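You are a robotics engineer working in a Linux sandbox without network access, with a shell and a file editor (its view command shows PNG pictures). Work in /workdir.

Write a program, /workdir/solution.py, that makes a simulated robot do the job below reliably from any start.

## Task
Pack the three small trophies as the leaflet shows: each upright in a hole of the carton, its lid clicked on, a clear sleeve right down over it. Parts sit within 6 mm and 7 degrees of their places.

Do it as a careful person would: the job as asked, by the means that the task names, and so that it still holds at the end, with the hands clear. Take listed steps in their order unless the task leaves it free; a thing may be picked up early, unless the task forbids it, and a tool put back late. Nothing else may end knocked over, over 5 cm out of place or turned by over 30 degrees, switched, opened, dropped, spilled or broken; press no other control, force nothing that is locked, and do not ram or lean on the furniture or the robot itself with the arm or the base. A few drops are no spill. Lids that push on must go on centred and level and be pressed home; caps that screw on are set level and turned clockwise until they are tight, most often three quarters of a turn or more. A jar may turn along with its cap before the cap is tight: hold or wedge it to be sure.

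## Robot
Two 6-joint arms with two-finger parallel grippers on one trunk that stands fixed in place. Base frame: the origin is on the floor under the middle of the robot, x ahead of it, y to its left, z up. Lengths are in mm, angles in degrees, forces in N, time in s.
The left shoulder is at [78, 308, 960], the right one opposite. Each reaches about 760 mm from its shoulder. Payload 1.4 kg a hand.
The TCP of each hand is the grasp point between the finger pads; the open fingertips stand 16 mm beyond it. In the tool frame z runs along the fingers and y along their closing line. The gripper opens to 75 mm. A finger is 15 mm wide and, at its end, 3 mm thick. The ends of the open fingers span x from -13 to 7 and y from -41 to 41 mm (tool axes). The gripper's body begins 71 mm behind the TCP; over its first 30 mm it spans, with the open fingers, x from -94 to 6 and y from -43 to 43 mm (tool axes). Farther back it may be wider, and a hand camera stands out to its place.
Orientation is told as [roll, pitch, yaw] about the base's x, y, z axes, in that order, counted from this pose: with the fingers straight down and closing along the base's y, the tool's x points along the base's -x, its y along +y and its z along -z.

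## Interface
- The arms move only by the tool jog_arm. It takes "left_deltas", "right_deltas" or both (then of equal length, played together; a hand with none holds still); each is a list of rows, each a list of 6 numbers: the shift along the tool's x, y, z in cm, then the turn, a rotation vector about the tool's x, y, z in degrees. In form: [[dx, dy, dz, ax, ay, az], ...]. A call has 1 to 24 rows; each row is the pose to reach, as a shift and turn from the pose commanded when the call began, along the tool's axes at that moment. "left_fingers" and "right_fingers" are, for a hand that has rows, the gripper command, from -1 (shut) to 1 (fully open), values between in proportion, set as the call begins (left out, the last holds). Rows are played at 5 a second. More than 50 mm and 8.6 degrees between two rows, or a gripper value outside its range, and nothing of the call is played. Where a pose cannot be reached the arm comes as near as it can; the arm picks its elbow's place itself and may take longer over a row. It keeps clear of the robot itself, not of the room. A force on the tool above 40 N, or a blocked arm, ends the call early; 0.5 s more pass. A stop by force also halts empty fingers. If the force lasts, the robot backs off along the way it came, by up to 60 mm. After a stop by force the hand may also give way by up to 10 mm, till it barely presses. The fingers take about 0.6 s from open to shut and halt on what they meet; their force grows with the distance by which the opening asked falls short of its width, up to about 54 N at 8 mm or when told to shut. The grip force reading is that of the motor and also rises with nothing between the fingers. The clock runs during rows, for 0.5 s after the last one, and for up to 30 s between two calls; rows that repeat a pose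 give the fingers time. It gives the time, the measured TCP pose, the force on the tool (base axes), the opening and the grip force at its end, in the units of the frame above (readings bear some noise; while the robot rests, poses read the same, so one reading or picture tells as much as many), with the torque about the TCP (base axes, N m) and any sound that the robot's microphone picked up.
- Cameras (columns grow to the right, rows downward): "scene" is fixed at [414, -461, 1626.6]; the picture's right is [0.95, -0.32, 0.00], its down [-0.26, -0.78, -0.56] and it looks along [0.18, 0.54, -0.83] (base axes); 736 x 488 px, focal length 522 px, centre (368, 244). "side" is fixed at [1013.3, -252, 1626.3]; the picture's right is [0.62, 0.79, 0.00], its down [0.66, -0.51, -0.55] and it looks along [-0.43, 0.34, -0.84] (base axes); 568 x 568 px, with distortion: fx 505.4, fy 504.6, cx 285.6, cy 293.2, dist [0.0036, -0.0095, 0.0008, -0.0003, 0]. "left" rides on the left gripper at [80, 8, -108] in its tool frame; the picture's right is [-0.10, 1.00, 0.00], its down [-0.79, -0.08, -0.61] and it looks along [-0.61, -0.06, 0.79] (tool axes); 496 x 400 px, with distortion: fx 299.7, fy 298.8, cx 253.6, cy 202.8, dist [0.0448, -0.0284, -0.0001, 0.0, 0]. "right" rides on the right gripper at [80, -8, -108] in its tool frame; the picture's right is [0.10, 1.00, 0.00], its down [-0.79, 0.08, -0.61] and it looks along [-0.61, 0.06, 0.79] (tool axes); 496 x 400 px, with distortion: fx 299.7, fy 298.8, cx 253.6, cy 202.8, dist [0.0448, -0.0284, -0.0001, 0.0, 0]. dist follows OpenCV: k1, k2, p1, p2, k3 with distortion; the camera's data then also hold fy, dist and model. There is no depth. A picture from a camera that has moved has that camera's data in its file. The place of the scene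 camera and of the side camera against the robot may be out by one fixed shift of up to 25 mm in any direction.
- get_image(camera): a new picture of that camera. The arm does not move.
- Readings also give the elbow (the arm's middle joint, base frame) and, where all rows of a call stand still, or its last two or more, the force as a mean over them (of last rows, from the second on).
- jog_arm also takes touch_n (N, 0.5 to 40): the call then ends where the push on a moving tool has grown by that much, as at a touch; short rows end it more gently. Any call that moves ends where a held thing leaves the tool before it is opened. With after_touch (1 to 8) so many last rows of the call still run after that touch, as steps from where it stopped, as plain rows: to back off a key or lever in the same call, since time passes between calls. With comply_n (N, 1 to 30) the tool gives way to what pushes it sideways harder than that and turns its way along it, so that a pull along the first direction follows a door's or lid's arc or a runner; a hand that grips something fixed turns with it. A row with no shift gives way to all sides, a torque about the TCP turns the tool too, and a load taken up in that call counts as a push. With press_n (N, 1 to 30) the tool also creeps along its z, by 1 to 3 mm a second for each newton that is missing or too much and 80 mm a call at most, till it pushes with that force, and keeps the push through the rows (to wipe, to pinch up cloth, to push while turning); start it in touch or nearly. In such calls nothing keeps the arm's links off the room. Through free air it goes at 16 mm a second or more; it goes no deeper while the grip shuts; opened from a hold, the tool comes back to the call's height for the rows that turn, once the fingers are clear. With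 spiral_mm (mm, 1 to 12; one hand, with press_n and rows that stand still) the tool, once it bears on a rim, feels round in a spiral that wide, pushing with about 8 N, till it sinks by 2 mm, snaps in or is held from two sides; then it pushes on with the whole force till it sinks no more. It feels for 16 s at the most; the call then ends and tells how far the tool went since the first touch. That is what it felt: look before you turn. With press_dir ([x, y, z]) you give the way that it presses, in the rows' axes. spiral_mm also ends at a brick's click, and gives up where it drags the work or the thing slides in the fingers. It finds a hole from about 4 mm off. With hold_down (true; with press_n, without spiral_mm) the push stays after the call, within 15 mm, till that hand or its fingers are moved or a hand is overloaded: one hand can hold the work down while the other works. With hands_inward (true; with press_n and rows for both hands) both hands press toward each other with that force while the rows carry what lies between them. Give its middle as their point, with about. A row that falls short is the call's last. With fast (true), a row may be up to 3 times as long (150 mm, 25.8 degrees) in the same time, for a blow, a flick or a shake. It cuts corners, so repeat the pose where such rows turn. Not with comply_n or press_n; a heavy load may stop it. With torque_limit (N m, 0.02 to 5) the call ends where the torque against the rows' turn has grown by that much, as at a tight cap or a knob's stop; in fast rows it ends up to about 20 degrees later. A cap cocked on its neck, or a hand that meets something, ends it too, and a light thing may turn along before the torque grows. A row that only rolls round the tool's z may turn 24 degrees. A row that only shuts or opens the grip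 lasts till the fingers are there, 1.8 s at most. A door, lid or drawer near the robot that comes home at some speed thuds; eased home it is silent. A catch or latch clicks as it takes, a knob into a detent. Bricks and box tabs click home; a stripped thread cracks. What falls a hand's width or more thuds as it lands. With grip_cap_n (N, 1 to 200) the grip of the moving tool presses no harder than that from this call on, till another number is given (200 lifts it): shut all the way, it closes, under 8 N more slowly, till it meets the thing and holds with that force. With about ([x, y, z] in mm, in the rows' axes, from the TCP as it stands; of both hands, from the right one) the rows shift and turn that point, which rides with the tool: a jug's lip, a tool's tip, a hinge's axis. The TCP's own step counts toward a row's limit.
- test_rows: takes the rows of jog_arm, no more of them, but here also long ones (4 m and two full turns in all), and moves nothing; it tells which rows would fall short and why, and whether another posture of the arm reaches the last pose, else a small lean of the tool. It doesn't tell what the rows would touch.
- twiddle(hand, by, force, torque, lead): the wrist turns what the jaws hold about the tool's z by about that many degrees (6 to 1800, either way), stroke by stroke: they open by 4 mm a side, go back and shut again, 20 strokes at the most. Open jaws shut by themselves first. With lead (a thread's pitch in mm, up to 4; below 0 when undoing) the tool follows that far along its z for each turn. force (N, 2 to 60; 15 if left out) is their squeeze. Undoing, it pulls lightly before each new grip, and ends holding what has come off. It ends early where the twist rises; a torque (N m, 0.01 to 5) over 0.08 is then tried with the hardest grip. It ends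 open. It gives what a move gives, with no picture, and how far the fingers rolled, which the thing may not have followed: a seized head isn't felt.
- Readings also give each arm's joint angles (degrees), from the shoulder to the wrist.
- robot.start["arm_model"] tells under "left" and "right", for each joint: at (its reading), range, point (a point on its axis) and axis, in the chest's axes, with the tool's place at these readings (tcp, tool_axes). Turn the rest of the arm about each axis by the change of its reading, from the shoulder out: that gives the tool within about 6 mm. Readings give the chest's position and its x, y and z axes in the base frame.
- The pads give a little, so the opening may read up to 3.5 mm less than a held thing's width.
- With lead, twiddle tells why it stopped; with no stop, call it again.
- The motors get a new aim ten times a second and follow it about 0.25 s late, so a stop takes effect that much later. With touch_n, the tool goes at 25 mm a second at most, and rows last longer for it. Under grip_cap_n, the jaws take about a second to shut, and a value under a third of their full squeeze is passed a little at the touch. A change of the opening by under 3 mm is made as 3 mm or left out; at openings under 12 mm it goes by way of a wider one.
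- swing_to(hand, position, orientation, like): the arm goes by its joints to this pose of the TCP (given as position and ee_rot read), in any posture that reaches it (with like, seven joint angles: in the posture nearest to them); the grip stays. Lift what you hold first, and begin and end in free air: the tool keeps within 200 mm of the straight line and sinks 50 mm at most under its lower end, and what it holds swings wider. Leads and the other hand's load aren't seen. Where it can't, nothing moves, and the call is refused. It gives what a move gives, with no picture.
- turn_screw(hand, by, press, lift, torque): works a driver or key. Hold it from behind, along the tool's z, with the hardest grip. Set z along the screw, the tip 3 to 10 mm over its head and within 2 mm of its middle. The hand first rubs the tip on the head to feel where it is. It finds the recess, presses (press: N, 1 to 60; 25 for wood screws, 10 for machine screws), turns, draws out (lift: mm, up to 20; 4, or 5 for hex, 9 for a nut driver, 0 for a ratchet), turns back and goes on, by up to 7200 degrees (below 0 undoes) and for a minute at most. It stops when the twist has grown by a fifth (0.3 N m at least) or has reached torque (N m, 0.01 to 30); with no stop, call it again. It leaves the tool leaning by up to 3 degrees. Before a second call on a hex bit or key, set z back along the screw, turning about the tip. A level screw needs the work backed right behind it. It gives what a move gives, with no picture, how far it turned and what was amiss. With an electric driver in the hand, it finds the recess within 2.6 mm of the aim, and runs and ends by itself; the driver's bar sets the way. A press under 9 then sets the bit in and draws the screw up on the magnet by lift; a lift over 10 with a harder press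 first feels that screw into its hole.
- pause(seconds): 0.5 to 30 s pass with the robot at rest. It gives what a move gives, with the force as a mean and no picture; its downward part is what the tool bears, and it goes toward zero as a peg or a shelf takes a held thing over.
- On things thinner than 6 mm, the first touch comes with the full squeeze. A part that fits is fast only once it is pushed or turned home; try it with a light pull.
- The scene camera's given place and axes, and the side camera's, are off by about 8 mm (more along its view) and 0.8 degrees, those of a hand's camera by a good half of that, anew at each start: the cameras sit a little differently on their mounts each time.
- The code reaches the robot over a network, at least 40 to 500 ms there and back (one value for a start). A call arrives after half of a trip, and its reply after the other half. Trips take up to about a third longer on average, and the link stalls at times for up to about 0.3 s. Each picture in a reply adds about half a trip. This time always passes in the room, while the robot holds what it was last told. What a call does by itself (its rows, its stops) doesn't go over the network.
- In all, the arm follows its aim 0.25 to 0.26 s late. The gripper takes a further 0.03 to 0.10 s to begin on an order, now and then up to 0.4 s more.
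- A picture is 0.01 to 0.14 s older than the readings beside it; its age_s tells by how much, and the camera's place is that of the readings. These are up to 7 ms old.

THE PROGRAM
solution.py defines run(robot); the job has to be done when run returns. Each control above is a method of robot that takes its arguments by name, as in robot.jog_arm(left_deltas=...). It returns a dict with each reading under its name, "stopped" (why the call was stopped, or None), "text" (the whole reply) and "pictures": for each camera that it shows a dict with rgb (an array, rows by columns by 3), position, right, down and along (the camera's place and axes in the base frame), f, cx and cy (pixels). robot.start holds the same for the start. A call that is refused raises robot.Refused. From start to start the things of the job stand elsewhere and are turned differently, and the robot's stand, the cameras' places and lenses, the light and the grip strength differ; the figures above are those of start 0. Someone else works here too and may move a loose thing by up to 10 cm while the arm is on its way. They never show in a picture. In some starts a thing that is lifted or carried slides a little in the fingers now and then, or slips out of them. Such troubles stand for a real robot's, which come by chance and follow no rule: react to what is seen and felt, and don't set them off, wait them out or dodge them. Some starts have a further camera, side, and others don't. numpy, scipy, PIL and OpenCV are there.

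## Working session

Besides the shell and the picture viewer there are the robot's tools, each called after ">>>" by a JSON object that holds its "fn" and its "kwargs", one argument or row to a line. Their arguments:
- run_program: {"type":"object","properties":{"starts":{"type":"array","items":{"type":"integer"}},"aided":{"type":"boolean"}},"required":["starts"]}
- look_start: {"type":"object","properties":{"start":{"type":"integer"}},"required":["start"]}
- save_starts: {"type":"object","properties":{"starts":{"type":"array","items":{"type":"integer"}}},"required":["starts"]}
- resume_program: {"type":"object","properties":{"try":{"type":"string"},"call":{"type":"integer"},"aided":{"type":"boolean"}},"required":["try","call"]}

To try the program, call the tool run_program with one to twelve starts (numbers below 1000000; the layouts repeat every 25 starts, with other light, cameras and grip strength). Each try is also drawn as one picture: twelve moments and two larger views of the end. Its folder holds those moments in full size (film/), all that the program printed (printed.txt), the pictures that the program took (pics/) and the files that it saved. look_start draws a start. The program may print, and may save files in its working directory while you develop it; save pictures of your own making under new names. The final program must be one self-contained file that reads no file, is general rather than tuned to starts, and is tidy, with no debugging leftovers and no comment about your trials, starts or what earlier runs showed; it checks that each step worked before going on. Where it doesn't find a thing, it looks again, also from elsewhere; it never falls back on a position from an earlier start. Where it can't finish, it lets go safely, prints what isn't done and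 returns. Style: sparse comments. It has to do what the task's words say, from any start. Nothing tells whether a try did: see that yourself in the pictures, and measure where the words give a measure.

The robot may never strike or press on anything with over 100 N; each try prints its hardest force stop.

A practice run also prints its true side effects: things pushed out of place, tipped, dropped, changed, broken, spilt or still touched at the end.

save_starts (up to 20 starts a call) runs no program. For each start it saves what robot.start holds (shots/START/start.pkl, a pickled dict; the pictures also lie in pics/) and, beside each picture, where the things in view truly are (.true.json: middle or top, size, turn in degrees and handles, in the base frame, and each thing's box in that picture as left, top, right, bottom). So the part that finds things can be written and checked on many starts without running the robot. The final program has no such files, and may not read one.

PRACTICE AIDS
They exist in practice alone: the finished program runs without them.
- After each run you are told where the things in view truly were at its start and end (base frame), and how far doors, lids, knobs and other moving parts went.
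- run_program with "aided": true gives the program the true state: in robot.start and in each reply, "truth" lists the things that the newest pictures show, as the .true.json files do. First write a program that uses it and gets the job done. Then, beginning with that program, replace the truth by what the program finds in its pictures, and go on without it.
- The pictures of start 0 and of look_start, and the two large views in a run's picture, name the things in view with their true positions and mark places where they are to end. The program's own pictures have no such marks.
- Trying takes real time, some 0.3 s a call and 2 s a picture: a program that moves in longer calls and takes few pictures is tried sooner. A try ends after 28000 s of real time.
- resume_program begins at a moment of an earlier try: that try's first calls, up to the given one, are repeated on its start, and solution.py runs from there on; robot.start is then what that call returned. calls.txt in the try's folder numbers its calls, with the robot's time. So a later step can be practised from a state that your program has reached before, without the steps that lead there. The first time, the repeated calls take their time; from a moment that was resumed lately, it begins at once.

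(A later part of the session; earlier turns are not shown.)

```bash
cd /workdir && cat src/e_plan.py src/f_look.py
```

```text
# ---------------------------------------------------------------- planning

def grip(height, tilt, azimuth=0.0, depth=0.0):
    """The tool in a part's frame: on its axis, closing across it, tilted away from pointing down it."""
    return shift(z=height) @ turn("z", azimuth) @ turn("y", 180 - np.asarray(tilt)) @ shift(z=depth)


def holds(height, tilts, depth):
    return grip(height, np.unique(np.r_[tilts, -np.array(tilts)]), 0, depth)


# Ways to hold a part: to set it in its place, and merely to carry it, by its top or low down.
SETTING_HOLDS = {"trophy": holds(141, range(0, 91, 5), -2), "lid": holds(32, range(0, 66, 3), -8), "sleeve": holds(147, range(0, 91, 5), -6)}
TOP_HOLDS = {"trophy": holds(141, range(40, 116, 5), -3)}
LOW_HOLDS = {"trophy": holds(13, range(70, 141, 5), -10)}
APPROACH, UNEXPLORED = 50.0, 925.0


def width(kind, hold):
    return 2 * np.interp(along(hold, 6)[2], *np.reshape(SHAPES[kind], (-1, 2)).T)


def opening(kind, hold):
    return min(width(kind, hold) + 20, OPEN)


def at_top(kind, grips):
    return grips[..., 2, 3] > 0.7 * SHAPES[kind][-1][2]


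class Space:
    """What stands where, and how the arms get round it."""

    def __init__(self, arms):
        self.arms, self.things, self.bench, self.tray_top = arms, [], None, SLEEVE_HEIGHT + 15
        self.random = np.random.default_rng(0)

    def other(self, arm):
        return self.arms[arm is self.arms[0]]

    def all(self, kind):
        return [t for t in self.things if t.kind == kind]

    def distance(self, points, skip=()):
        """Distance to the table, the robot's stand, the things and the unexplored space round them."""
        if self.bench is None:
            return points[..., 2] - UNEXPLORED
        x, y, z = np.moveaxis(place(inv(self.bench), points), -1, 0)
        out = np.minimum.reduce([z, outside(points[..., 0] - 135, points[..., 2] - 905),
                                 outside(points[..., 0] - 110, np.abs(points[..., 1]) - 130),
                                 outside(440 - np.abs(x - 275), z - 75), outside(425 - x, z - self.tray_top),
                                 outside(x + 270, z - 220), outside(x - 340, 165 + 0.25 * z - y, z - 270)])
        for thing in self.things:
            if thing not in skip:
                near = norm(points - thing.middle, axis=-1) < (170 if thing.kind in SHAPES else 280)
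                out[near] = np.minimum(out[near], thing.distance(points[near]))
        return out

    def clearance(self, arm, q, gap=None, load=None, skip=(), alone=False):
        """The least distance of an arm and its load (thing, hold) from all else, for a stack of postures."""
        thing, hold = load or (arm.held, arm.hold)
        points, radii = arm.balls(q, arm.gap if gap is None else gap, place(hold, thing.skin()) if thing else np.zeros((0, 3)))
        distance = self.distance(points, [thing, *skip])
        if not alone:
            distance = np.minimum(distance, self.other(arm).distance(points))
        return (distance - radii).min(-1)

    def route(self, arm, goal, gap=None, margin=22.0):
        """Postures that lead to the goal; the margin shrinks toward ends that lie close to something."""
        ends = np.array([arm.q, goal])
        marks = vec([0, 87, -44, 0], 0, [0, -117, -166, 100])
        tight, at = self.clearance(arm, ends, gap), place(arm.forward(ends), marks)

        def free(q):
            away = norm(place(arm.forward(q), marks)[:, None] - at, axis=-1).max(-1)
            return self.clearance(arm, q, gap) > np.minimum((tight - 2 + 0.15 * away).min(1), margin)

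        def joined(a, b):
            return free(np.linspace(a, b, 7)[1:-1]).all() and free(np.linspace(a, b, int(np.abs(a - b).sum() / 2.5) + 3)).all()

        if joined(*ends):
            return [goal]
        tools = arm.forward(ends)
        back, up = grid([0, 40, 90], [0, 40, 90, 160])
        vias = [arm.inverse(shift(z=up) @ tool @ shift(z=-back)) for tool in tools]
        blend = ends[0] + self.random.random((240, 1)) * (ends[1] - ends[0])
        vias = np.vstack(vias + [blend + self.random.random((240, 1)) * self.random.normal([0, -35, 0, 0, 0, 0], [25, 20, 30, 40, 15, 15], (240, 6))])
        vias = vias[arm.room(vias) > 0]
        vias = vias[free(vias)]
        lengths = norm((vias[:, None] - ends) * [1, 1, 1, 0.6, 0.5, 0.3], axis=-1)
        reached = [[], []]
        for via in vias[np.argsort(lengths.sum(1))][:90]:
            sees = [joined(end, via) for end in ends]
            if all(sees):
                return [via, goal]
            for k in np.flatnonzero(sees):
                reached[k].append(via)
                for partner in reached[1 - k][-3:]:
                    if joined(via, partner):
                        return [partner, via, goal] if k else [via, partner, goal]
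        if margin > 4:
            return self.route(arm, goal, gap, 0.4 * margin)
        raise NoWay(f"no free way for the {arm.side} arm")

    def travel(self, arm, goal, gap=None):
        arm.follow(self.route(arm, goal, gap), 0.7 if arm.held else 1.0, gap)

    def park(self, arm):
        rest = np.array([-12, -15, 95, 60, 90, 0.0])
        if np.abs(arm.q - rest).max() > 3:
            self.travel(arm, rest)

    def viewpoint(self, view, points, distance, elevation, unlike=(), skip=(), busy=None):
        """A posture from which the view's camera shows the points, and from another side than the eyes `unlike`.

        `busy` are postures that the other arm is about to take.
        """
        arm, other, centre = view.arm, self.other(view.arm), points.mean(0)
        azimuth, rise, far, roll, up, aside = self.random.uniform([0, 12, -0.3, 0, -10, -22], [360, 85, 1.1, 360, 26, 22], (40000, 6)).T
        cameras = shift(*centre) @ grip(0, rise - 90, azimuth, -distance * np.exp(far)) @ turn("z", roll) @ turn("x", -up) @ turn("y", aside)
        q = arm.inverse(cameras @ inv(arm.mount))
        able = arm.room(q) > 5
        cost = (3 * np.abs(far) + np.abs(rise - elevation) / 30 + norm(q - arm.q, axis=1) / 200)[able]
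        cameras, q = cameras[able], q[able]
        if len(q) == 0:
            return None
        cost += 8 * (1 - sample(view.free(12), view.pixels(place(inv(cameras), points))).mean(1))
        for eye in unlike:
            cost += 2.5 * (unit(cameras[:, :3, 3] - centre) @ unit(eye - centre)) ** 4
        order, busy, found = np.argsort(cost)[:3000], [other.q] if busy is None else busy, []
        for batch in np.array_split(order, 1 + len(order) // 200):
            batch = batch[self.clearance(arm, q[batch], OPEN) > 25]
            for posture in busy:
                balls, radii = arm.balls(q[batch], OPEN)
                batch = batch[(other.distance(balls, posture, OPEN) - radii).min(-1) > 30]
            for i in batch[:40]:
                blocked = hidden(cameras[i, :3, 3], points, [t for t in self.things if t not in skip], other, busy[0], other.gap)
                found.append((cost[i] + 8 * blocked.mean(), i))
            if len(found) >= 40:
                break
        return q[min(found)[1]] if found else None

    def rate(self, arm, thing, frame, grips, lift, straight=1.0):
        """For each hold on a part at this frame: its cost (infinite if it can't be done) and the best tool pose."""
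        tools = frame @ turn("z", np.arange(0, 360, 4)) @ grips[:, None]
        q = arm.inverse(np.array([tools, shift(z=lift) @ tools, tools @ shift(z=-APPROACH)]))
        room, roll = arm.room(q).min(0), np.abs(tools[..., 2, 1])
        cost = np.exp(-np.abs(room) / 15) + 3 * np.exp(-np.abs(room) / 5) + 8 * roll + straight * np.abs(q[0, ..., 4] - 90) / 80
        able = (room > 0) & (roll < 0.45)
        cost[~able] = np.inf
        if able.any():
            clear = self.clearance(arm, q[:, able], opening(thing.kind, grips[0]), (None, None), [thing], alone=True)
            clear = (clear.T / [1, 2, 2]).min(1)
            cost[able] += np.where(clear > 0.5, 12 / (np.abs(clear) + 2), np.inf)
        return cost.min(1), tools[np.arange(len(grips)), cost.argmin(1)]

    def meeting(self, giver, grips, costs):
        """The poses of both tools at which the other hand can take the giver's part by one of these holds."""
        draw, count = self.random, 100000
        taker, part = self.other(giver), giver.held
        gap = max(opening(part.kind, hold) for hold in (grips[0], inv(giver.hold)))
        pairings = (giver.hold @ turn("z", np.arange(0, 360, 6)) @ grips[:, None]).reshape(-1, 4, 4)
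        balls = taker.hand_balls(gap)
        apart = np.min([(hand_distance(place(shift(z=a) @ pairings @ shift(z=-b), balls[:, :3]), gap) - balls[:, 3]).min(1)
                        for a, b in ((0, 0), (APPROACH, 0), (0, APPROACH))], 0)
        costs = np.where(apart > 10, np.repeat(costs, 60) + 25 / np.abs(apart), np.inf)
        if costs.min() == np.inf:
            return None
        liking = np.exp(costs.min() - costs)
        chosen = draw.choice(len(costs), count, p=liking / liking.sum())
        spots = draw.uniform([-80, -100, 100], [420, 130, 300], (count, 3))
        gives = (self.bench @ pose(position=spots) @ turn("z", draw.uniform(0, 360, count)) @ turn("y", draw.uniform(0, 170, count))
                 @ shift(z=-80) @ turn("z", draw.uniform(0, 360, count)) @ inv(giver.hold))
        takes = gives @ pairings[chosen]
        room = np.minimum(giver.room(giver.inverse(gives)), taker.room(taker.inverse(takes)))
        cost = np.where(room > 5, costs[chosen] + 2 * np.exp(-np.abs(room) / 15) + spots[:, 2] / 200, np.inf)
        for i in np.argsort(cost)[:min(400, np.isfinite(cost).sum())]:
            giving, taking = giver.inverse(gives[i] @ shift(z=[0, -APPROACH])), taker.inverse(takes[i] @ shift(z=[0, -APPROACH]))
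            points, radii = taker.balls(taking, gap)
            if (min(giver.room(giving).min(), taker.room(taking).min()) > 3
                    and all((giver.distance(points, q, gap) - radii * 1.15).min() > 8 for q in giving)
                    and self.clearance(giver, giving, gap, alone=True).min() > 20
                    and self.clearance(taker, taking, gap, skip=[part], alone=True).min() > 20):
                return gives[i], takes[i]
        return None


# ---------------------------------------------------------------- keeping track

PARTS = ("trophy", "lid", "sleeve")
WAYS = turn("z", np.arange(0, 360, 3))
LYING_TROPHY = shift(z=20) @ turn("y", 85.5) @ shift(z=-128)
# How each thing may rest on the bench: as it is supplied, then as it may lie after a fall.
STANCES = {
    "crate": [(shift(z=np.arange(-40, 41, 10))[:, None] @ WAYS[np.r_[-30:30]]).reshape(-1, 4, 4)],
    "carton": [WAYS[np.r_[-30:30]]],
    "trophy": [shift(z=6) @ WAYS @ LYING_TROPHY],
    "lid": [shift(z=[3]), shift(z=[CELL_FLOOR]), shift(z=20) @ WAYS[::6] @ turn("y", 123) @ shift(z=-8)],
    "sleeve": [shift(z=[3]), shift(z=SLEEVE_RADIUS) @ WAYS[:60] @ turn("y", 90) @ shift(z=-SLEEVE_HEIGHT / 2)],
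}
SWEEP = np.array([(0, 100, 60, 105, -20), (18, 85, 72, 75, 40), (-14, 100, 58, 90, 0), (24, 76, 70, 110, -50), (14, 84, 46, 80, 20)])
SWEEP_TURNS = {"left": np.array([-55, -25, 0, 25, 45]), "right": np.array([-15, 0, 18, 35, 52])}


class Scene(Space):
    """Finds the things with the hand cameras. The bench frame is where the crate first stood, x along the table."""

    def __init__(self, robot):
        super().__init__([Arm(robot, "left"), Arm(robot, "right")])
        self.robot, self.calibration, self.last_view = robot, Calibration(self.arms), {}
        self.carton, self.clicked = None, set()

    def picture(self, arm):
        self.last_view[arm] = View(self.robot.get_image(camera=arm.side)["pictures"][arm.side], arm, self.other(arm))
        return self.last_view[arm]

    @property
    def area(self):
        return self.bench @ shift(-190, -270), (910, 540)

    def placed(self, kind, cell):
        return next((t for t in self.all(kind) if t.cell == cell), None)

    def seat(self, kind, cell):
        if kind == "lid":
            return self.placed("trophy", cell).frame @ shift(z=TROPHY_HEIGHT - LID_PLUG)
        return self.carton.frame @ shift(CELLS[cell, 0], 0, HOLE_FLOOR if kind == "trophy" else CELL_FLOOR)

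    def open_cells(self, kind):
        below = PARTS[:PARTS.index(kind)]
        return [cell for cell in range(3) if all(self.placed(k, cell) for k in below) and not self.placed(kind, cell)]

    def seated(self, part, cell):
        off = inv(self.seat(part.kind, cell)) @ part.frame
        return norm(off[:2, 3]) < 5 and abs(off[2, 3]) < 5 and lean(off) < 5

    def explore(self):
        """Calibrates the arms on pictures from high above the table, and finds the bench by the crate."""
        views = []
        for more in (0, 12, -12):
            for arm in self.arms:
                self.park(arm)
            for arm in self.arms:
                for q in np.c_[SWEEP_TURNS[arm.side] + more, SWEEP]:
                    self.travel(arm, q, OPEN)
                    views.append(self.picture(arm))
                self.park(arm)
                views.append(self.picture(arm))
                self.calibration.measure_fingers(arm, views[-6:])
            self.calibration.solve(views[-12:], [60, 30, 12, 6, 3, 2])
            self.things = self.seek("crate", views, 1, [], [], shift(60, 800, 740) @ turn("z", -90), (1500, 900))
            if self.things:
                self.bench = moved_onto(self.things[0].frame, shift(*self.things[0].frame[:3, 3]))
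                self.things += self.seek("lid", views, 3, [], self.things, *self.area)
                return
        raise Trouble("the crate is nowhere to be seen")

    def look_round(self, widely):
        """Pictures of each stretch of the bench from several sides, taken with the free hands."""
        spots = place(inv(self.bench), np.array([thing.middle for thing in self.things]))
        tray = spots[spots[:, 0] > 430, 1]
        tray = (tray.min() + tray.max()) / 2 if len(tray) else 30
        stretches = [(vec(*grid([-100, 0, 100], [-70, 0, 70]), 25), 280), (vec(*grid([190, 300, 410], [-70, 30]), 40), 280),
                     (vec(*grid([490, 600], tray + np.array([-120, 0, 120]), [15, 160])), 380)]
        views, eyes, free = [], [[], [], []], [arm for arm in self.arms if not arm.held]
        for arm in free:
            self.park(arm)
        self.tray_top = SLEEVE_HEIGHT + 15
        for arm in free:
            for k in [0, 0, 1, 1, 2] if arm.side == "left" else [2, 2, 2, 1, 1, 0]:
                points, distance = stretches[k]
                points = place(self.bench, points + widely * self.random.normal(0, [50, 70, 0], points.shape))
                parts = [t for t in self.things if t.kind in PARTS]
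                q = self.viewpoint(self.last_view[arm], points, distance + 60 * widely, 65, eyes[k], parts)
                if q is not None:
                    with contextlib.suppress(NoWay):
                        self.travel(arm, q, OPEN)
                        views.append(self.picture(arm))
                        eyes[k].append(views[-1].frame[:3, 3])
            self.park(arm)
        if len(views) < 2:
            raise Trouble("no free view of the bench")
        return views

    def seek(self, kind, views, count, guesses, known, corner, extent):
        """Up to `count` things of a kind, at the guessed frames or anywhere in an area."""
        found, tried = [], []
        for stances in STANCES[kind]:
            if len(found) >= count:
                break
            for frame in guesses + search(kind, views, stances, known, 2 * count + 1, corner, extent):
                tried.append(Thing(kind, frame))
                locate(tried[-1], views, resting(tried[-1], 8, 3 if kind in PARTS else 8), known, 16 if kind == "crate" else 8)
            found, guesses = [], []
            for thing in sorted(tried, key=lambda t: -t.evidence):
                core = np.array([thing.frame[:3, 3], thing.middle, 2 * thing.middle - thing.frame[:3, 3]])
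                if thing.evidence > 1 and all(t.distance(core).min() > 3 for t in found + known if t.kind == kind):
                    found.append(thing)
        return found[:count]

    def survey(self, widely=False):
        """Looks round and finds all things anew, but for those in hand and the trophies with their lids on."""
        views = self.look_round(widely)
        if self.carton is None:
            self.calibration.solve(views, [12, 6, 3, 2, 1.5, 1.5])
        area, held = self.area, [arm.held for arm in self.arms if arm.held]
        known = self.seek("crate", views, 1, [t.frame for t in self.all("crate")], held, *area) or self.all("crate")
        cartons = self.seek("carton", views, 1, [t.frame for t in self.all("carton")], [t for t in self.things if t is not self.carton], *area)
        if not cartons:
            raise Trouble("the carton is nowhere to be seen")
        done = [t for t in self.things if t.cell in self.clicked and t.kind != "sleeve"]
        for thing in done:
            thing.frame = cartons[0].frame @ inv(self.carton.frame) @ thing.frame
        loose = [t for t in self.things if t.cell is None and t not in held]
        self.carton, self.things = cartons[0], known + cartons + held + done
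        for kind in PARTS:
            cells = self.open_cells(kind)
            guesses = [self.seat(kind, cell) for cell in cells] + [t.frame for t in loose if t.kind == kind]
            for part in self.seek(kind, views, 3 - len(self.all(kind)), guesses, self.things, *area):
                part.cell = next((cell for cell in cells if kind != "lid" and self.seated(part, cell)), None)
                self.things.append(part)
        self.tray_top = TRAY_RIM

    def watch(self, arm, posts=()):
        """Pictures of what an arm is doing: its own, and the other hand's from where it stands and from its other posts."""
        watcher = self.other(arm)
        views = [self.picture(watcher)]
        for q in [q for q in posts if np.abs(q - watcher.q).max() > 3]:
            with contextlib.suppress(NoWay):
                self.travel(watcher, q, OPEN)
                views.append(self.picture(watcher))
        return [self.picture(arm), *views]

    def track(self, views, things, priors):
        """Measures things afresh, as seen from the first view; returns how far they lie from where they were thought."""
        before = [thing.frame for thing in things]
        for thing, prior in zip(things, priors):
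            locate(thing, views, prior, self.things)
        fit(things, views, priors, self.things, 4)
        missing = [thing.kind for thing in things if thing.evidence < 1]
        for thing, frame in zip(things, before):
            if missing:
                thing.frame = frame
            elif thing is self.carton:
                for part in (t for t in self.things if t.cell is not None and t not in things):
                    part.frame = thing.frame @ inv(frame) @ part.frame
        if missing:
            raise Trouble(f"the {missing[0]} is not where it was")
        for arm in self.arms:
            if arm.held in things:
                arm.take(arm.held)
        return max(norm(thing.middle - Thing(thing.kind, frame).middle) for thing, frame in zip(things, before))
```

```bash
cd /workdir && cat build.sh dev.py dbg.py opt.py lg.sh ev.sh ld.py sh.py fails.py ed.py; cat fake.py fk.sh
```

```text
#!/bin/bash
cd /workdir; cat src/[a-z]_*.py "$@" > solution.py; python3 -m py_compile solution.py
# ---- dev harness
import pickle, sys, time, traceback
np.set_printoptions(suppress=True, precision=2, linewidth=200)
class Rec:
    def __init__(s, robot):
        s.r = robot; s.start = robot.start; s.Refused = robot.Refused; s.log = [robot.start]; s.last = robot.start
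    def __getattr__(s, n):
        def f(**k):
            r = getattr(s.r, n)(**k); r['call'] = (n, dict(k)); s.log.append(r); s.last = r
            if n == 'get_image': r['tag'] = ''; print(f'  #{len(s.log)-1} pic', k['camera'])
            else:
                sd = 'right' if 'right_deltas' in k else 'left'
                ex = {a: b for a, b in r.items() if a not in s.start and 'allow' not in a and 'mean force' not in a and a not in ('call', 'truth')}
                print(f'  #{len(s.log)-1} t={r["clock"]}', sd[0], len(k.get(sd + '_deltas', [])), {a: (np.round(b, 2).tolist()) for a, b in k.items() if 'deltas' not in a} or '', 'p', r[sd + '_position'], 'F', r[sd + '_contact_force'], 'gap', r[sd + '_finger_gap'], r[sd + '_finger_force'], r['stopped'] or '', ex or '')
            sys.stdout.flush()
            return r
        return f
def harness(body):
    def run(robot):
        out = sys.stdout; sys.stdout = open('log.txt', 'w'); rb = Rec(robot)
        try: body(rb)
        except Exception: traceback.print_exc(file=sys.stdout); traceback.print_exc(file=out)
        finally: pickle.dump(rb.log, open('log.pkl', 'wb')); sys.stdout.flush(); sys.stdout = out
    return run
# ---- dev: tracing
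SNAPS = []
KIND = {'three-cell carton':'carton','small crate':'crate','small trophy':'trophy','small lid':'lid','clear sleeve':'sleeve'}
def desc(t): return f'{t.kind}{"" if t.cell is None else t.cell} {t.frame[:3,3].round(1)} ax{t.frame[:3,2].round(2)} m{t.match:.2f} n{t.seen} e{t.evidence:.1f}'
_Job = Job
class Job(_Job):
    def snap(s, what, **k):
        SNAPS.append(dict(what=what, n=len(s.robot.log)-1, cal=[np.r_[a.offsets,a.mount_error,a.base_error] for a in s.arms], bench=s.bench,
            things=[(t.kind,t.frame.copy(),t.cell) for t in s.things], clicked=set(s.clicked), vacated=list(s.vacated),
            arms=[dict(motor=a.motor.copy(),aim=a.aim.copy(),slack=a.slack.copy(),bent=a.bent.copy(),gap=a.gap,held=s.things.index(a.held) if a.held in s.things else None,hold=a.hold) for a in s.arms], **k))
        return SNAPS[-1]
    def picture(s, arm):
        v = super().picture(arm); v.i = len(s.robot.log)-1
        SNAPS.append(dict(what='view', n=v.i, side=s.arms.index(arm), bent=v.bent, gap=v.gap, other=v.other_state[1:])); return v
    def track(s, views, things, priors, *a, **k):
        sn = s.snap('track', views=[v.i for v in views], which=[s.things.index(t) for t in things], priors=priors); b=[t.frame for t in things]; t0=time.process_time()
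        try: return super().track(views, things, priors, *a, **k)
        finally:
            sn['after']=[t.frame.copy() for t in things]
            for t,f in zip(things,b): print(f'   track#{sn["n"]}', desc(t), 'moved', (t.frame-f)[:3,3].round(1), f'{lean(inv(f)@t.frame):.1f}deg {time.process_time()-t0:.1f}s')
    def survey(s, *a, **k):
        s.snap('survey'); print('== survey', a, k)
        try: super().survey(*a, **k)
        finally:
            for t in s.things: print('   ', desc(t))
            for a in s.arms: print('   cal', a.offsets, a.mount_error, a.base_error)
    def advance(s, kind, *a):
        s.snap('advance'); print(f'== advance {kind} #{len(s.robot.log)-1} t={s.robot.last.get("clock")}')
        if kind in STOP_AT: raise SystemExit
        return super().advance(kind, *a)
    def grasp(s, arm, part, tool, *a):
        h=inv(part.frame)@tool; print(f'== grasp {arm.side} {desc(part)} h{h[2,3]:.0f} tilt {(180-lean(h))*np.sign(-h[2,0]):.0f} q', arm.inverse(tool)); return super().grasp(arm,part,tool,*a)
    def set_in(s, arm, cell, tool):
        print(f'== set_in {arm.side} cell {cell} q', arm.inverse(tool)); return super().set_in(arm,cell,tool)
    def put_down(s, arm): print('== put_down'); return super().put_down(arm)
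    def seated(s, part, cell):
        off = inv(s.seat(part.kind, cell)) @ part.frame; r = super().seated(part, cell)
        if norm(off[:3,3])<40: print('   seated?', part.kind, cell, off[:3,3].round(1), f'{lean(off):.1f}', r)
        return r
STOP_AT = ()
_run = run
def body(rb):
    try: _run(rb)
    except SystemExit: pass
    finally: pickle.dump(SNAPS, open('snaps.pkl','wb'))
def run(robot):
    harness(body)(robot)
    L=[l.strip()[:150] for l in open('log.txt') if l.startswith(('Trying','Giving','Not done','All three'))]; print('\n'.join(L))
MOST_TROUBLES = 2
#!/bin/bash
cat /workdir/runs/$1*/log.txt | sed "s/'left_fingers'/f/;s/'right_fingers'/f/;s/'grip_cap_n'/cap/;s/  */ /g" | grep -v ' pic ' | cut -c1-${2:-220}
#!/bin/bash
# events only
cat /workdir/runs/$1/log.txt | sed "s/  */ /g;s/\[ /[/g" | grep -v '^ #' | cut -c1-${2:-170}
import pickle,time,types,glob,sys
for f in sorted(glob.glob('/workdir/src/[a-z]_*.py')): exec(compile(open(f).read(),f,'exec'))
np.set_printoptions(suppress=True,precision=2,linewidth=220)
from sheet import sheet
def loadlog(run): return pickle.load(open(glob.glob(f'/workdir/runs/{run}*/log.pkl')[0],'rb'))
def track(run,side):
    log=loadlog(run); a=Arm(types.SimpleNamespace(start=log[0]),side); T=a.forward(a.aim)
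    for i,r in enumerate(log[1:],1):
        n,k=r['call']
        if 'clock' not in r: continue
        a.read(r)
        if side+'_deltas' in k: T=T@from_step(np.array(k[side+'_deltas'][-1])*[10,10,10,1,1,1])
        elif n!='pause': continue
        ax,at=a.axes(a.motor); p=a.forward(a.motor)[:3,3]
        tau=(ax*(np.cross((p-at)/1000,r[side+'_contact_force'])+r[side+'_wrist_torque'])).sum(1)
        yield i,r,a.inverse(T),a.motor,tau
exec(open('/workdir/aid.py').read())
def views(run,first=None,cal=True):
    log=loadlog(run); s=int(glob.glob(f'/workdir/runs/{run}*')[0].split('start')[1]); rb=types.SimpleNamespace(start=log[0],last=log[0]); W,L,R=setup(rb,s); V=[]
    for i,r in enumerate(log):
        if 'clock' in r:
            for a in W.arms: a.read(r)
        if 'tag' in r:
            c=list(r['pictures'])[0]; k=c=='right'; v=View(r['pictures'][c],W.arms[k],W.arms[1-k]); v.i=i; v.truth=r.get('truth'); V.append(v)
    return W,V
def overlay(v,things,others=(),z=2,crop=None):
    im=cv2.resize((255*(v.rgb[...,::-1]/255.)**.75).astype(np.uint8),None,fx=z,fy=z,interpolation=cv2.INTER_CUBIC); U=[]
    for t in things:
        eye=v.frame[:3,3]; p,n,c=outline(t.kind,place(inv(t.frame),eye)[0]); p=place(t.frame,p); u=v.project(p)
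        ok=(sample(v.layers()[2],u)>.99)&~hidden(eye,p,[o for o in others if o is not t],*v.other)
        for a in u[ok]: cv2.circle(im,tuple(((a+.5)*z*16-8).astype(int)),16,(0,0,255),-1,cv2.LINE_AA,4); U.append(a)
    if crop and U:
        U=np.array(U); c=(U.max(0)+U.min(0))/2*z; h=(np.ptp(U,axis=0).max()/2+10)*z; k=crop/2/h
        im=cv2.warpAffine(im,np.array([[k,0,crop/2-k*c[0]],[0,k,crop/2-k*c[1]]]),(crop,crop))
    elif crop: return None
    return im
import os
def survey(run):
    log=loadlog(run); rb=types.SimpleNamespace(start=log[0],last=log[0]); A=[Arm(rb,'left'),Arm(rb,'right')]; V=[]
    for i,r in enumerate(log):
        if 'clock' in r:
            for a in A: a.read(r)
        if 'tag' in r:
            c=list(r['pictures'])[0]; k=c=='right'; v=View(r['pictures'][c],A[k],A[1-k]); v.i=i; V.append(v)
    f=f'/tmp/cal_{run}.pkl'
    if not os.path.exists(f):
        C=Calibration(A)
        for a in A: C.measure_fingers(a,[v for v in V[:12] if v.arm is a])
        for v in V[:22]: C.add(v)
        C.solve([60,30,12,6,3,2,1.5,1.5]); pickle.dump([np.r_[a.offsets,a.mount_error,a.base_error] for a in A],open(f,'wb'))
    for a,o in zip(A,pickle.load(open(f,'rb'))): a.correct(o)
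    W=Space(A); W.rb=rb; W.d=np.zeros(3); return W,V
R18=[f'018_start{s}/' for s in (2,64,22,17,35,0,8,34)]
def loadlog(run): return pickle.load(open(glob.glob(f'/workdir/runs/{run}'+('' if 'start' in run else '*')+'/log.pkl')[0],'rb'))
R18=[r[:-1] for r in R18]
def planmap(views,corner,extent,colour,level,others,cell=1.5):
    size=tuple(int(e/cell) for e in extent); height,width=views[0].rgb.shape[:2]; pixels=vec(np.arange(4,width,8),np.arange(4,height,8)[:,None]); total=0; floor=corner@shift(z=level)
    for view in views:
        st=np.maximum(-view.rays(pixels)[...,2],0); ground=view.on_plane(pixels[st>.4],floor[2,3]); st[st>.4]*=~hidden(view.frame[:3,3],ground,others,*view.other)
        weight=view.layers()[2]*cv2.resize(np.float32(ramp(st,.4,1)**2),(width,height))
        warp=view.lens@(inv(view.frame)@floor)[:3,[0,1,3]]*[cell,cell,1]
        total+=cv2.warpPerspective(cv2.merge([cv2.blur(view.colour(colour),(3,3))*weight,weight]),warp,size,flags=cv2.INTER_LINEAR|cv2.WARP_INVERSE_MAP)*(view.frame[2,3]>floor[2,3]+30)
    return (total[...,0]/(total[...,1]+.05))[::-1]
def grey(a): return cv2.cvtColor(np.uint8(np.clip(a,0,1)*255),cv2.COLOR_GRAY2BGR)
def sideimg(t,v,H,R,k=8):
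    eye=place(inv(t.frame),v.frame[:3,3])[0]; s=unit(np.cross(UP,eye)); h,r=np.meshgrid(np.arange(-8,H+8,1/k),np.arange(-R,R,1/k))
    u=v.project(place(t.frame,r[...,None]*s+h[...,None]*UP)); w=sample(v.layers()[2],u)[...,None]*np.exp(-((h-eye[2])/norm(eye[:2])/.3)**2)[...,None]
    return np.dstack([sample(v.rgb.astype(np.float32),u)[...,::-1]*w,w])
def sideshow(tot,kind,H,R,k=8):
    im=np.uint8(255*np.clip(tot[...,:3]/(tot[...,3:]+1e-6)/255,0,1)**.7)
    for z0,r0,z1,r1,c in SURFACES[kind]:
        for s in (-1,1): cv2.line(im,(int((z0+8)*k),int((R+s*r0)*k)),(int((z1+8)*k),int((R+s*r1)*k)),(0,0,255) if c is not None else (255,255,255),1)
    for z in range(0,H+1,10): cv2.putText(im,str(z),(int((z+8)*k),14),0,.45,(255,255,255)); cv2.line(im,(int((z+8)*k),0),(int((z+8)*k),30),(255,255,255))
    return im
_L={}
def load(run):
    if run not in _L: _L.clear(); _L[run]=(pickle.load(open(f'/workdir/runs/{run}/log.pkl','rb')),pickle.load(open(f'/workdir/runs/{run}/snaps.pkl','rb')))
    return _L[run]
def restore(run,sn):
    log,S=load(run); J=Job(types.SimpleNamespace(start=log[0])); J.bench=sn['bench']; J.things=[]
    for k,f,c in sn['things']: t=Thing(k,f); t.cell=c; J.things.append(t)
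    J.carton=(J.all('carton') or [None])[0]; J.clicked=sn['clicked']; J.tray_top=12
    for a,c,s in zip(J.arms,sn['cal'],sn['arms']):
        a.correct(c); a.__dict__.update(s); a.held=None if s['held'] is None else J.things[s['held']]
    return J
def getview(run,J,n):
    log,S=load(run); s=next(s for s in S if s['what']=='view' and s['n']==n); a=J.arms[s['side']]; keep=dict(a.__dict__); f=a.held and a.held.frame
    v=View(log[n]['pictures'][a.side],a,J.other(a)); a.__dict__.update(keep); v.bent,v.gap=s['bent'],s['gap']; v.other_state=(J.other(a),*s['other']); v.i=n; v.truth=log[n].get('truth'); J.last_view[a]=v
    if a.held: a.held.frame=f
    return v
def tracks(run,only=None):
    for sn in load(run)[1]:
        if sn['what']=='track' and (only is None or sn['n'] in only):
            J=restore(run,sn); yield sn,J,[getview(run,J,n) for n in sn.get('views') or [sn['n']+1+k for k in range(len(sn['eyes']))]],[J.things[i] for i in sn['which']]
def label(im,s): return cv2.putText(im,s,(4,16),0,.55,(0,255,255),2)
def tile(ims,cols,path='/tmp/o.png'):
    ims=[i for i in ims if i is not None]; ims+=[ims[0]*0]*(-len(ims)%cols); cv2.imwrite(path,np.vstack([np.hstack(ims[i:i+cols]) for i in range(0,len(ims),cols)]))
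# sh.py run [track numbers] zoom/crop : overlays of the logged results
exec(open('ld.py').read())
ims=[]; crop=int(sys.argv[3]) if len(sys.argv)>3 else None
for sn,J,V,T in tracks(sys.argv[1],eval(sys.argv[2])):
    for t,f in zip(T,sn['after']): t.frame=f
    for v in V:
        im=overlay(v,T[:1] if crop else T,J.things,3 if crop else 1,crop)
        if im is not None: ims.append(label(im,f'{sn["n"]} {v.arm.side}'))
tile(ims,4 if len(ims)>3 else len(ims))
exec(open('ld.py').read())
ims=[]
for run,only in eval(sys.argv[1]).items():
  for sn,J,V,T in tracks(run,only):
    b=[t.frame for t in T]
    for t,p in zip(T,sn['priors']): locate(t,V,p,J.things)
    fit(T,V,sn['priors'],J.things,4)
    for t,f in zip(T,b): print(run,sn['n'],t.kind,round(t.match,2),t.seen,(t.frame-f)[:3,3])
    ims+=[label(overlay(v,T,J.things,1),f'{run} {sn["n"]}') for v in V]
tile(ims,min(4,len(ims)))
def sub(path, old, new, count=1):
    path={'a':'a_geom','b':'b_arm','c':'c_calib','d':'d_see','e':'e_plan','f':'f_look','g':'g_job'}[path]; path=f'/workdir/src/{path}.py'
    s=open(path).read(); assert old in s, (path, old); open(path,'w').write(s.replace(old,new,count))
def block(path, start, end, new):
    p={'a':'a_geom','b':'b_arm','c':'c_calib','d':'d_see','e':'e_plan','f':'f_look','g':'g_job'}[path]; p=f'/workdir/src/{p}.py'
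    s=open(p).read(); i=s.index(start); j=s.index(end,i+1) if end else len(s); open(p,'w').write(s[:i]+new+s[j:])
# offline planning test on saved starts: kinematic robot, truth instead of pictures
exec(open('ld.py').read())
import common, traceback
class Fake:
    class Refused(Exception): pass
    def __init__(s,n):
        s.start=dict(common.start(n)); s.start['truth']=common.truth(n); s.last=s.start; s.st=dict(s.start); s.t=0
    def jog_arm(s,**k):
        for a in s.job.arms:
            if a.side+'_deltas' in k:
                R=np.array(k[a.side+'_deltas'])*[10,10,10,1,1,1]; F=from_step(np.vstack([np.zeros(6),R])); d=to_step(inv(F[:-1])@F[1:])
                if norm(d[:,:3],axis=1).max()>50 or norm(d[:,3:],axis=1).max()>8.6: raise s.Refused('row too long')
                T=a.nominal_base@inv(a.base)@a.forward(a.aim)@F[-1]@turn('y',180); s.t+=len(R)*.2+.8
                s.st[a.side+'_position']=T[:3,3]; s.st[a.side+'_ee_rot']=Rotation.from_matrix(T[:3,:3]).as_euler('xyz',degrees=True)
                if a.side+'_fingers' in k:
                    g=(k[a.side+'_fingers']+1)*37.5
                    if g==0:
                        p=along(a.tool,5); t=min([t for t in s.job.things if t.kind in SHAPES],key=lambda t:t.distance(p[None])[0]); g=2*np.interp(place(inv(t.frame),p)[0,2],*np.reshape(SHAPES[t.kind],(-1,2)).T)
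                    s.st[a.side+'_finger_gap']=g
        return dict(s.st,text='',stopped=None,heard='snap')
class FJ(Job):
    def picture(s,arm):
        T=arm.forward(arm.motor)@arm.nominal_mount; p=dict(s.robot.start['pictures'][arm.side],right=T[:3,0],down=T[:3,1],along=T[:3,2],position=T[:3,3])
        s.last_view[arm]=View(p,arm,s.other(arm)); return s.last_view[arm]
    def explore(s):
        for a in s.arms: a.correct(np.r_[s.random.normal(0,[.3,.7,.7,2,2,2]),np.zeros(12)]); a.read(s.robot.start); a.aim=a.motor.copy()
        for a in s.arms: s.park(a)
        for a in s.arms:
            for q in np.c_[SWEEP_TURNS[a.side],SWEEP]: s.travel(a,q,OPEN)
            s.park(a); s.picture(a)
        s.rb=s.robot; s.d=np.zeros(3); sync(s); s.bench=s.crate.frame; s.out=[str([len(s.all(k)) for k in PARTS]).replace('[3, 3, 3]','')]
    def survey(s,widely=False):
        for a in s.arms:
            if not a.held: s.park(a)
        s.tray_top=12
    def track(s,*a): return 0
    def grasp(s,arm,part,tool):
        h=inv(part.frame)@tool; s.out.append(f'{part.kind[0]}{arm.side[0].upper()}{"^" if at_top(part.kind,h) else "_"}{(180-lean(h))*np.sign(-h[2,0]):.0f}'); super().grasp(arm,part,tool)
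    def set_in(s,arm,cell,tool):
        c=s.clearance(arm,arm.inverse(tool)[None],opening(arm.held.kind,inv(arm.hold)),(None,None),[arm.held],True)[0]; s.out[-1]+=f'>{cell}'+(f'(c{c:.0f})' if c<4 else ''); super().set_in(arm,cell,tool)
        w=s.other(arm); d=norm((w.tool@w.mount-tool)[:3,3])
        if d>330: s.out[-1]+=f'(w{d:.0f})'
    def viewpoint(s,*a):
        q=super().viewpoint(*a)
        if q is None: s.out.append('NOVIEW')
        return q
    def route(s,arm,goal,gap=None,margin=22.):
        try: return super().route(arm,goal,gap,margin)
        except NoWay:
            if margin<10: s.out.append(f'[{arm.q.round()}->{goal.round()} {s.clearance(arm,np.array([arm.q,goal]),gap)} {s.clearance(arm,np.array([arm.q,goal]),gap,alone=True)}]')
            raise
    def put_down(s,arm): s.out.append('PUT'); super().put_down(arm)
MOST_TROUBLES=1; Arm.FRICTION_LAG=Arm.LAG_UNDER_LOAD=np.zeros(6)
if __name__=='__main__':
  for n in eval(sys.argv[1]):
    if len({t['name'] for t in common.truth(n)}&set(KIND))<5: continue
    rb=Fake(n); J=rb.job=FJ(rb); J.random=np.random.default_rng(n); t0=time.time(); J.out=[]; print=lambda *a:J.out.append('!'+a[0][14:])
    try: J.pack()
    except Trouble as e: J.out.append('FAIL '+str(e))
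    except Exception: traceback.print_exc()
    sys.stdout.write(f'{n} {" ".join(J.out)} {rb.t:.0f}s {time.time()-t0:.0f}\n'); sys.stdout.flush()
#!/bin/bash
cd /workdir; export OMP_NUM_THREADS=1 OPENBLAS_NUM_THREADS=1; python3 fake.py "range($1,$2,2)" > /tmp/o1 & python3 fake.py "range($1+1,$2,2)" > /tmp/o2; wait; cat /tmp/o1 /tmp/o2 | sort -n > /tmp/fk.txt; grep -E '!|PUT|NOVIEW|FAIL|s[LR]_' /tmp/fk.txt | sed 's/  */ /g'; echo total $(wc -l < /tmp/fk.txt) doubles $(grep -o 'tR_' /tmp/fk.txt | wc -l)
```

```bash
cd /workdir; ls runs | tail -20; ./ev.sh 021_start0 150 | tail -75
```

```text
018_start22
018_start34
018_start35
018_start64
018_start8
019_start0
019_start13
019_start2
019_start3
020_start0
020_start13
020_start2
020_start3
021_start0
021_start13
021_start2
022_start13
023_start13
024_start2
025_start2
 seated? trophy 1 [0.3 -0.5 -1.9] 0.3 True
== advance lid #259 t=None
== grasp left lid [528.8 -151.7 747.7] ax[-0. 0.01 1. ] m0.35 n433 e3.9 h37 tilt 54 q [45.13 60.84 74.35 -8.8 90.36 1.2 ]
 track#262 lid [530.4 -155.7 747.8] ax[-0. 0.01 1. ] m0.48 n87 e3.0 moved [1.6 -4.1 0.1] 0.2deg 0.1s
== advance lid #269 t=571.2
== set_in left cell 1 q [28.34 24.75 102.18 -0.01 88.84 -0.25]
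 track#275 lid [541. 45.8 916.1] ax[0.02 -0.01 1. ] m0.53 n166 e4.7 moved [-2.2 0.9 0.6] 1.1deg 0.2s
 track#275 trophy1 [543.2 46.5 746.3] ax[0.03 0. 1. ] m0.48 n170 e4.1 moved [-0.7 1.7 -0.2] 2.0deg 0.2s
 track#280 lid [547.2 47.4 915.7] ax[0.04 -0.01 1. ] m0.51 n161 e4.5 moved [-0.3 0.1 0.1] 0.3deg 0.2s
 track#280 trophy1 [542.6 46.7 746.4] ax[0.03 -0. 1. ] m0.50 n168 e4.4 moved [-0.7 0.2 0.1] 0.2deg 0.2s
 track#285 lid [546.5 47.5 900.1] ax[0.03 -0. 1. ] m0.52 n165 e4.7 moved [-0.5 0.1 0.1] 0.3deg 0.2s
 track#285 trophy1 [543. 47.3 746.6] ax[0.03 -0. 1. ] m0.48 n129 e3.7 moved [0.4 0.6 0.2] 0.4deg 0.2s
 track#306 lid1 [547.2 46.1 892.1] ax[0.02 -0.01 1. ] m0.53 n261 e6.0 moved [0.1 -0.5 2.5] 0.5deg 0.2s
 track#306 trophy1 [543.1 46.5 745.9] ax[0.03 -0. 1. ] m0.56 n61 e3.1 moved [0.1 -0.8 -0.8] 0.3deg 0.2s
 seated? lid 1 [0.6 -0.3 3.3] 0.8 True
== advance lid #306 t=None
== grasp right lid [619.1 -141.5 747.2] ax[0. 0. 1.] m0.46 n516 e6.8 h37 tilt 51 q [19.64 52.12 90.93 -11.35 105.26 12.83]
 track#309 lid [619.1 -141. 746.9] ax[-0. 0. 1.] m0.53 n91 e3.5 moved [0. 0.5 -0.3] 0.2deg 0.1s
== advance lid #317 t=649.5
== set_in right cell 2 q [28.33 29.8 94.76 3.93 89.08 -0.41]
 track#323 lid [545.8 -37.8 918.2] ax[-0.01 -0. 1. ] m0.61 n159 e5.7 moved [-2. -0.7 1.5] 0.8deg 0.3s
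 track#323 trophy2 [551.1 -32.4 745.6] ax[0. -0.02 1. ] m0.65 n161 e6.3 moved [0.9 2.6 -0.8] 1.2deg 0.3s
 track#328 lid [550.9 -35.8 914.4] ax[0.01 -0.01 1. ] m0.59 n157 e5.3 moved [0.2 0.3 0. ] 0.3deg 0.2s
 track#328 trophy2 [552. -32.3 745.6] ax[0. -0.02 1. ] m0.70 n160 e6.8 moved [1. 0.1 -0. ] 0.3deg 0.2s
 track#333 lid [552. -35.2 900.3] ax[-0. -0.02 1. ] m0.53 n154 e4.6 moved [-0.1 0. -0.1] 0.4deg 0.2s
 track#333 trophy2 [551.7 -32.6 745.8] ax[0. -0.02 1. ] m0.55 n126 e4.4 moved [-0.3 -0.3 0.2] 0.1deg 0.2s
 track#352 lid2 [552.7 -34.8 890.9] ax[-0. -0.01 1. ] m0.53 n261 e6.0 moved [1. 0.6 2.1] 0.4deg 0.2s
 track#352 trophy2 [551.3 -33.2 744.8] ax[0.01 -0.01 1. ] m0.63 n65 e3.8 moved [-0.5 -0.6 -1. ] 0.7deg 0.2s
 seated? lid 2 [0.5 0.3 3.1] 0.6 True
== advance lid #352 t=None
== grasp right lid [708.9 -131.5 746.4] ax[0.01 -0. 1. ] m0.37 n535 e4.9 h37 tilt 54 q [17.64 70.98 54.42 3.55 104.09 11.18]
 track#355 lid [707.4 -133.5 746.5] ax[0.01 -0. 1. ] m0.52 n87 e3.3 moved [-1.5 -2. 0.1] 0.1deg 0.1s
== advance lid #360 t=727.0
== set_in right cell 0 q [41.79 50.28 60.61 16.6 89.78 -0.13]
 track#366 lid [539.1 126.7 915.2] ax[0. 0.01 1. ] m0.53 n166 e4.8 moved [-0.1 0.4 -0. ] 0.6deg 0.2s
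 track#366 trophy0 [539.1 127.1 745.1] ax[0.03 0. 1. ] m0.64 n167 e6.2 moved [0.2 2.2 -2.4] 1.7deg 0.2s
 track#372 lid [544.9 127. 900.4] ax[0.04 0.02 1. ] m0.50 n169 e4.4 moved [0.3 0.4 -0.4] 1.1deg 0.2s
 track#372 trophy0 [538.9 131.2 745. ] ax[0.03 -0.02 1. ] m0.54 n142 e4.5 moved [-0.2 4.1 -0.1] 1.3deg 0.2s
 track#393 lid0 [543.7 129.2 890.2] ax[0.03 -0.01 1. ] m0.47 n262 e5.0 moved [0.1 0.9 2.3] 0.7deg 0.2s
 track#393 trophy0 [539.4 130.2 745.2] ax[0.03 -0. 1. ] m0.60 n78 e3.9 moved [0.6 -1.1 0.2] 1.2deg 0.2s
 seated? lid 0 [0.9 0.3 2.1] 0.6 True
== advance sleeve #393 t=None
== grasp right sleeve [527.6 -245.1 745.4] ax[0. -0. 1.] m0.38 n597 e5.6 h150 tilt 60 q [6.44 16.07 129.09 -24.09 88.8 -0.47]
 track#396 sleeve [527.4 -245.1 745.7] ax[0. -0. 1.] m0.35 n81 e1.8 moved [-0.2 -0. 0.3] 0.1deg 0.1s
== advance sleeve #403 t=797.1
== set_in right cell 2 q [28. 28.79 103.87 -12.07 88.39 -0.32]
 track#409 sleeve [545.9 -38.7 945.5] ax[0.01 0.01 1. ] m0.62 n127 e5.3 moved [-1.9 -0.9 1.8] 0.4deg 0.2s
 track#409 carton [545.9 46.9 744.7] ax[-0. -0. 1.] m0.67 n170 e5.8 moved [1.5 1.8 0.8] 0.2deg 0.2s
 track#414 sleeve [551.3 -35. 945.8] ax[-0. 0. 1.] m0.61 n128 e5.2 moved [0.5 -0.2 0.1] 0.2deg 0.2s
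 track#414 carton [546.2 47. 744.8] ax[-0. -0. 1.] m0.70 n172 e6.2 moved [0.3 0.1 0.1] 0.1deg 0.2s
 track#419 sleeve [553. -34.8 866.8] ax[-0.01 -0. 1. ] m0.45 n169 e3.9 moved [2.2 1.1 -3.8] 0.5deg 0.2s
 track#419 carton [547. 46.4 745.1] ax[-0. 0. 1.] m0.63 n173 e5.4 moved [0.8 -0.6 0.3] 0.2deg 0.2s
 track#426 sleeve [553.5 -35.7 791.8] ax[-0. 0.01 1. ] m0.52 n198 e5.2 moved [2.2 -0.1 0.6] 0.3deg 0.2s
 track#426 carton [547.8 47.3 744.4] ax[-0.01 0. 1. ] m0.54 n173 e4.3 moved [0.8 0.9 -0.7] 0.1deg 0.2s
 track#441 sleeve2 [553.2 -33. 768.2] ax[-0. -0. 1.] m0.54 n188 e5.4 moved [0.1 0.4 -1.6] 0.3deg 0.2s
 track#441 carton [547. 47.2 744. ] ax[-0.01 0. 1. ] m0.45 n173 e3.1 moved [-0.8 -0.2 -0.4] 0.1deg 0.2s
 seated? sleeve 2 [-0.5 1.4 -1.4] 0.4 True
== advance sleeve #441 t=None
== grasp right sleeve [629.1 -232.3 744.6] ax[0. -0.01 1. ] m0.34 n588 e4.6 h149 tilt 75 q [6.39 35.96 114.52 -44.48 88.61 0.12]
 track#444 sleeve [626.9 -234.5 745.4] ax[0.01 -0. 1. ] m0.35 n81 e1.8 moved [-2.2 -2.1 0.8] 0.3deg 0.1s
== advance sleeve #451 t=875.7
== set_in right cell 0 q [44.49 45.17 90.28 -29.58 100.77 3.08]
 track#457 sleeve [540.6 128.9 944.5] ax[0.01 -0. 1. ] m0.63 n114 e5.1 moved [1. 2.4 1.2] 0.6deg 0.2s
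 track#457 carton [547.3 46.2 743.3] ax[-0. -0. 1.] m0.52 n167 e3.9 moved [0.3 -0.9 -0.7] 0.4deg 0.2s
 track#466 sleeve [540.4 125.9 867.7] ax[0.01 -0. 1. ] m0.60 n156 e5.6 moved [0.5 1.1 0.5] 0.3deg 0.2s
 track#466 carton [547.7 44.6 742.9] ax[-0. -0. 1.] m0.55 n175 e4.3 moved [0.4 -1.6 -0.3] 0.0deg 0.2s
 track#472 sleeve [538.9 122.6 786.6] ax[0.01 0.01 1. ] m0.49 n207 e4.8 moved [-0.4 -0.9 -0.4] 0.4deg 0.2s
 track#472 carton [547.4 45.3 743.5] ax[-0. -0.01 1. ] m0.34 n178 e1.6 moved [-0.3 0.7 0.5] 0.2deg 0.2s
 track#480 sleeve [542.7 125.8 790.7] ax[-0.01 -0.01 1. ] m0.59 n210 e6.4 moved [0.4 -0.4 -0. ] 0.4deg 0.3s
 track#480 carton [547.4 45. 743.8] ax[-0.01 -0. 1. ] m0.39 n178 e2.3 moved [0. -0.3 0.3] 0.2deg 0.3s
 track#493 sleeve0 [542.1 125.7 769.3] ax[-0.01 -0. 1. ] m0.51 n195 e5.0 moved [0. 0. 0.] 0.0deg 0.2s
 track#493 carton [547.4 45. 743.8] ax[-0.01 -0. 1. ] m0.26 n176 e0.5 moved [0. 0. 0.] 0.0deg 0.2s
Trying again: the carton is not where it was.
Giving up: too much went wrong.
Not done: sleeve in cell 2.
```

View /workdir/start0/pics/000_scene.png

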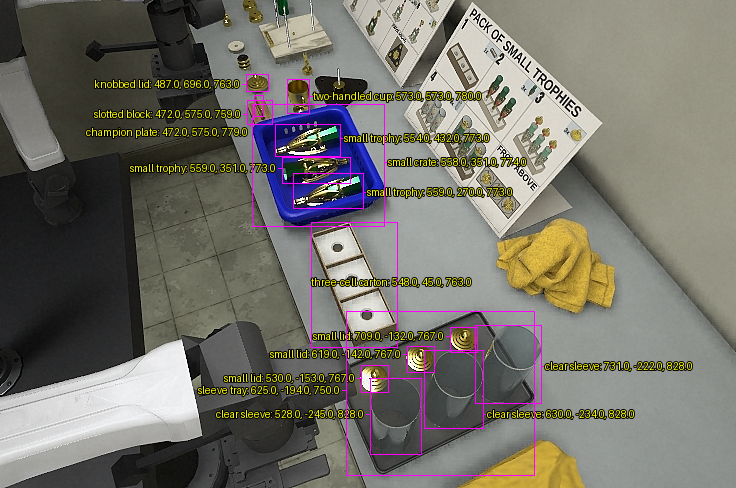

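```bash
cd /workdir && python3 sh.py 021_start0 "[414,419,426,480]" && python3 -c "
import cv2; print(cv2.imread('/tmp/o.png').shape)"
```

```text
(1200, 1984, 3)
```

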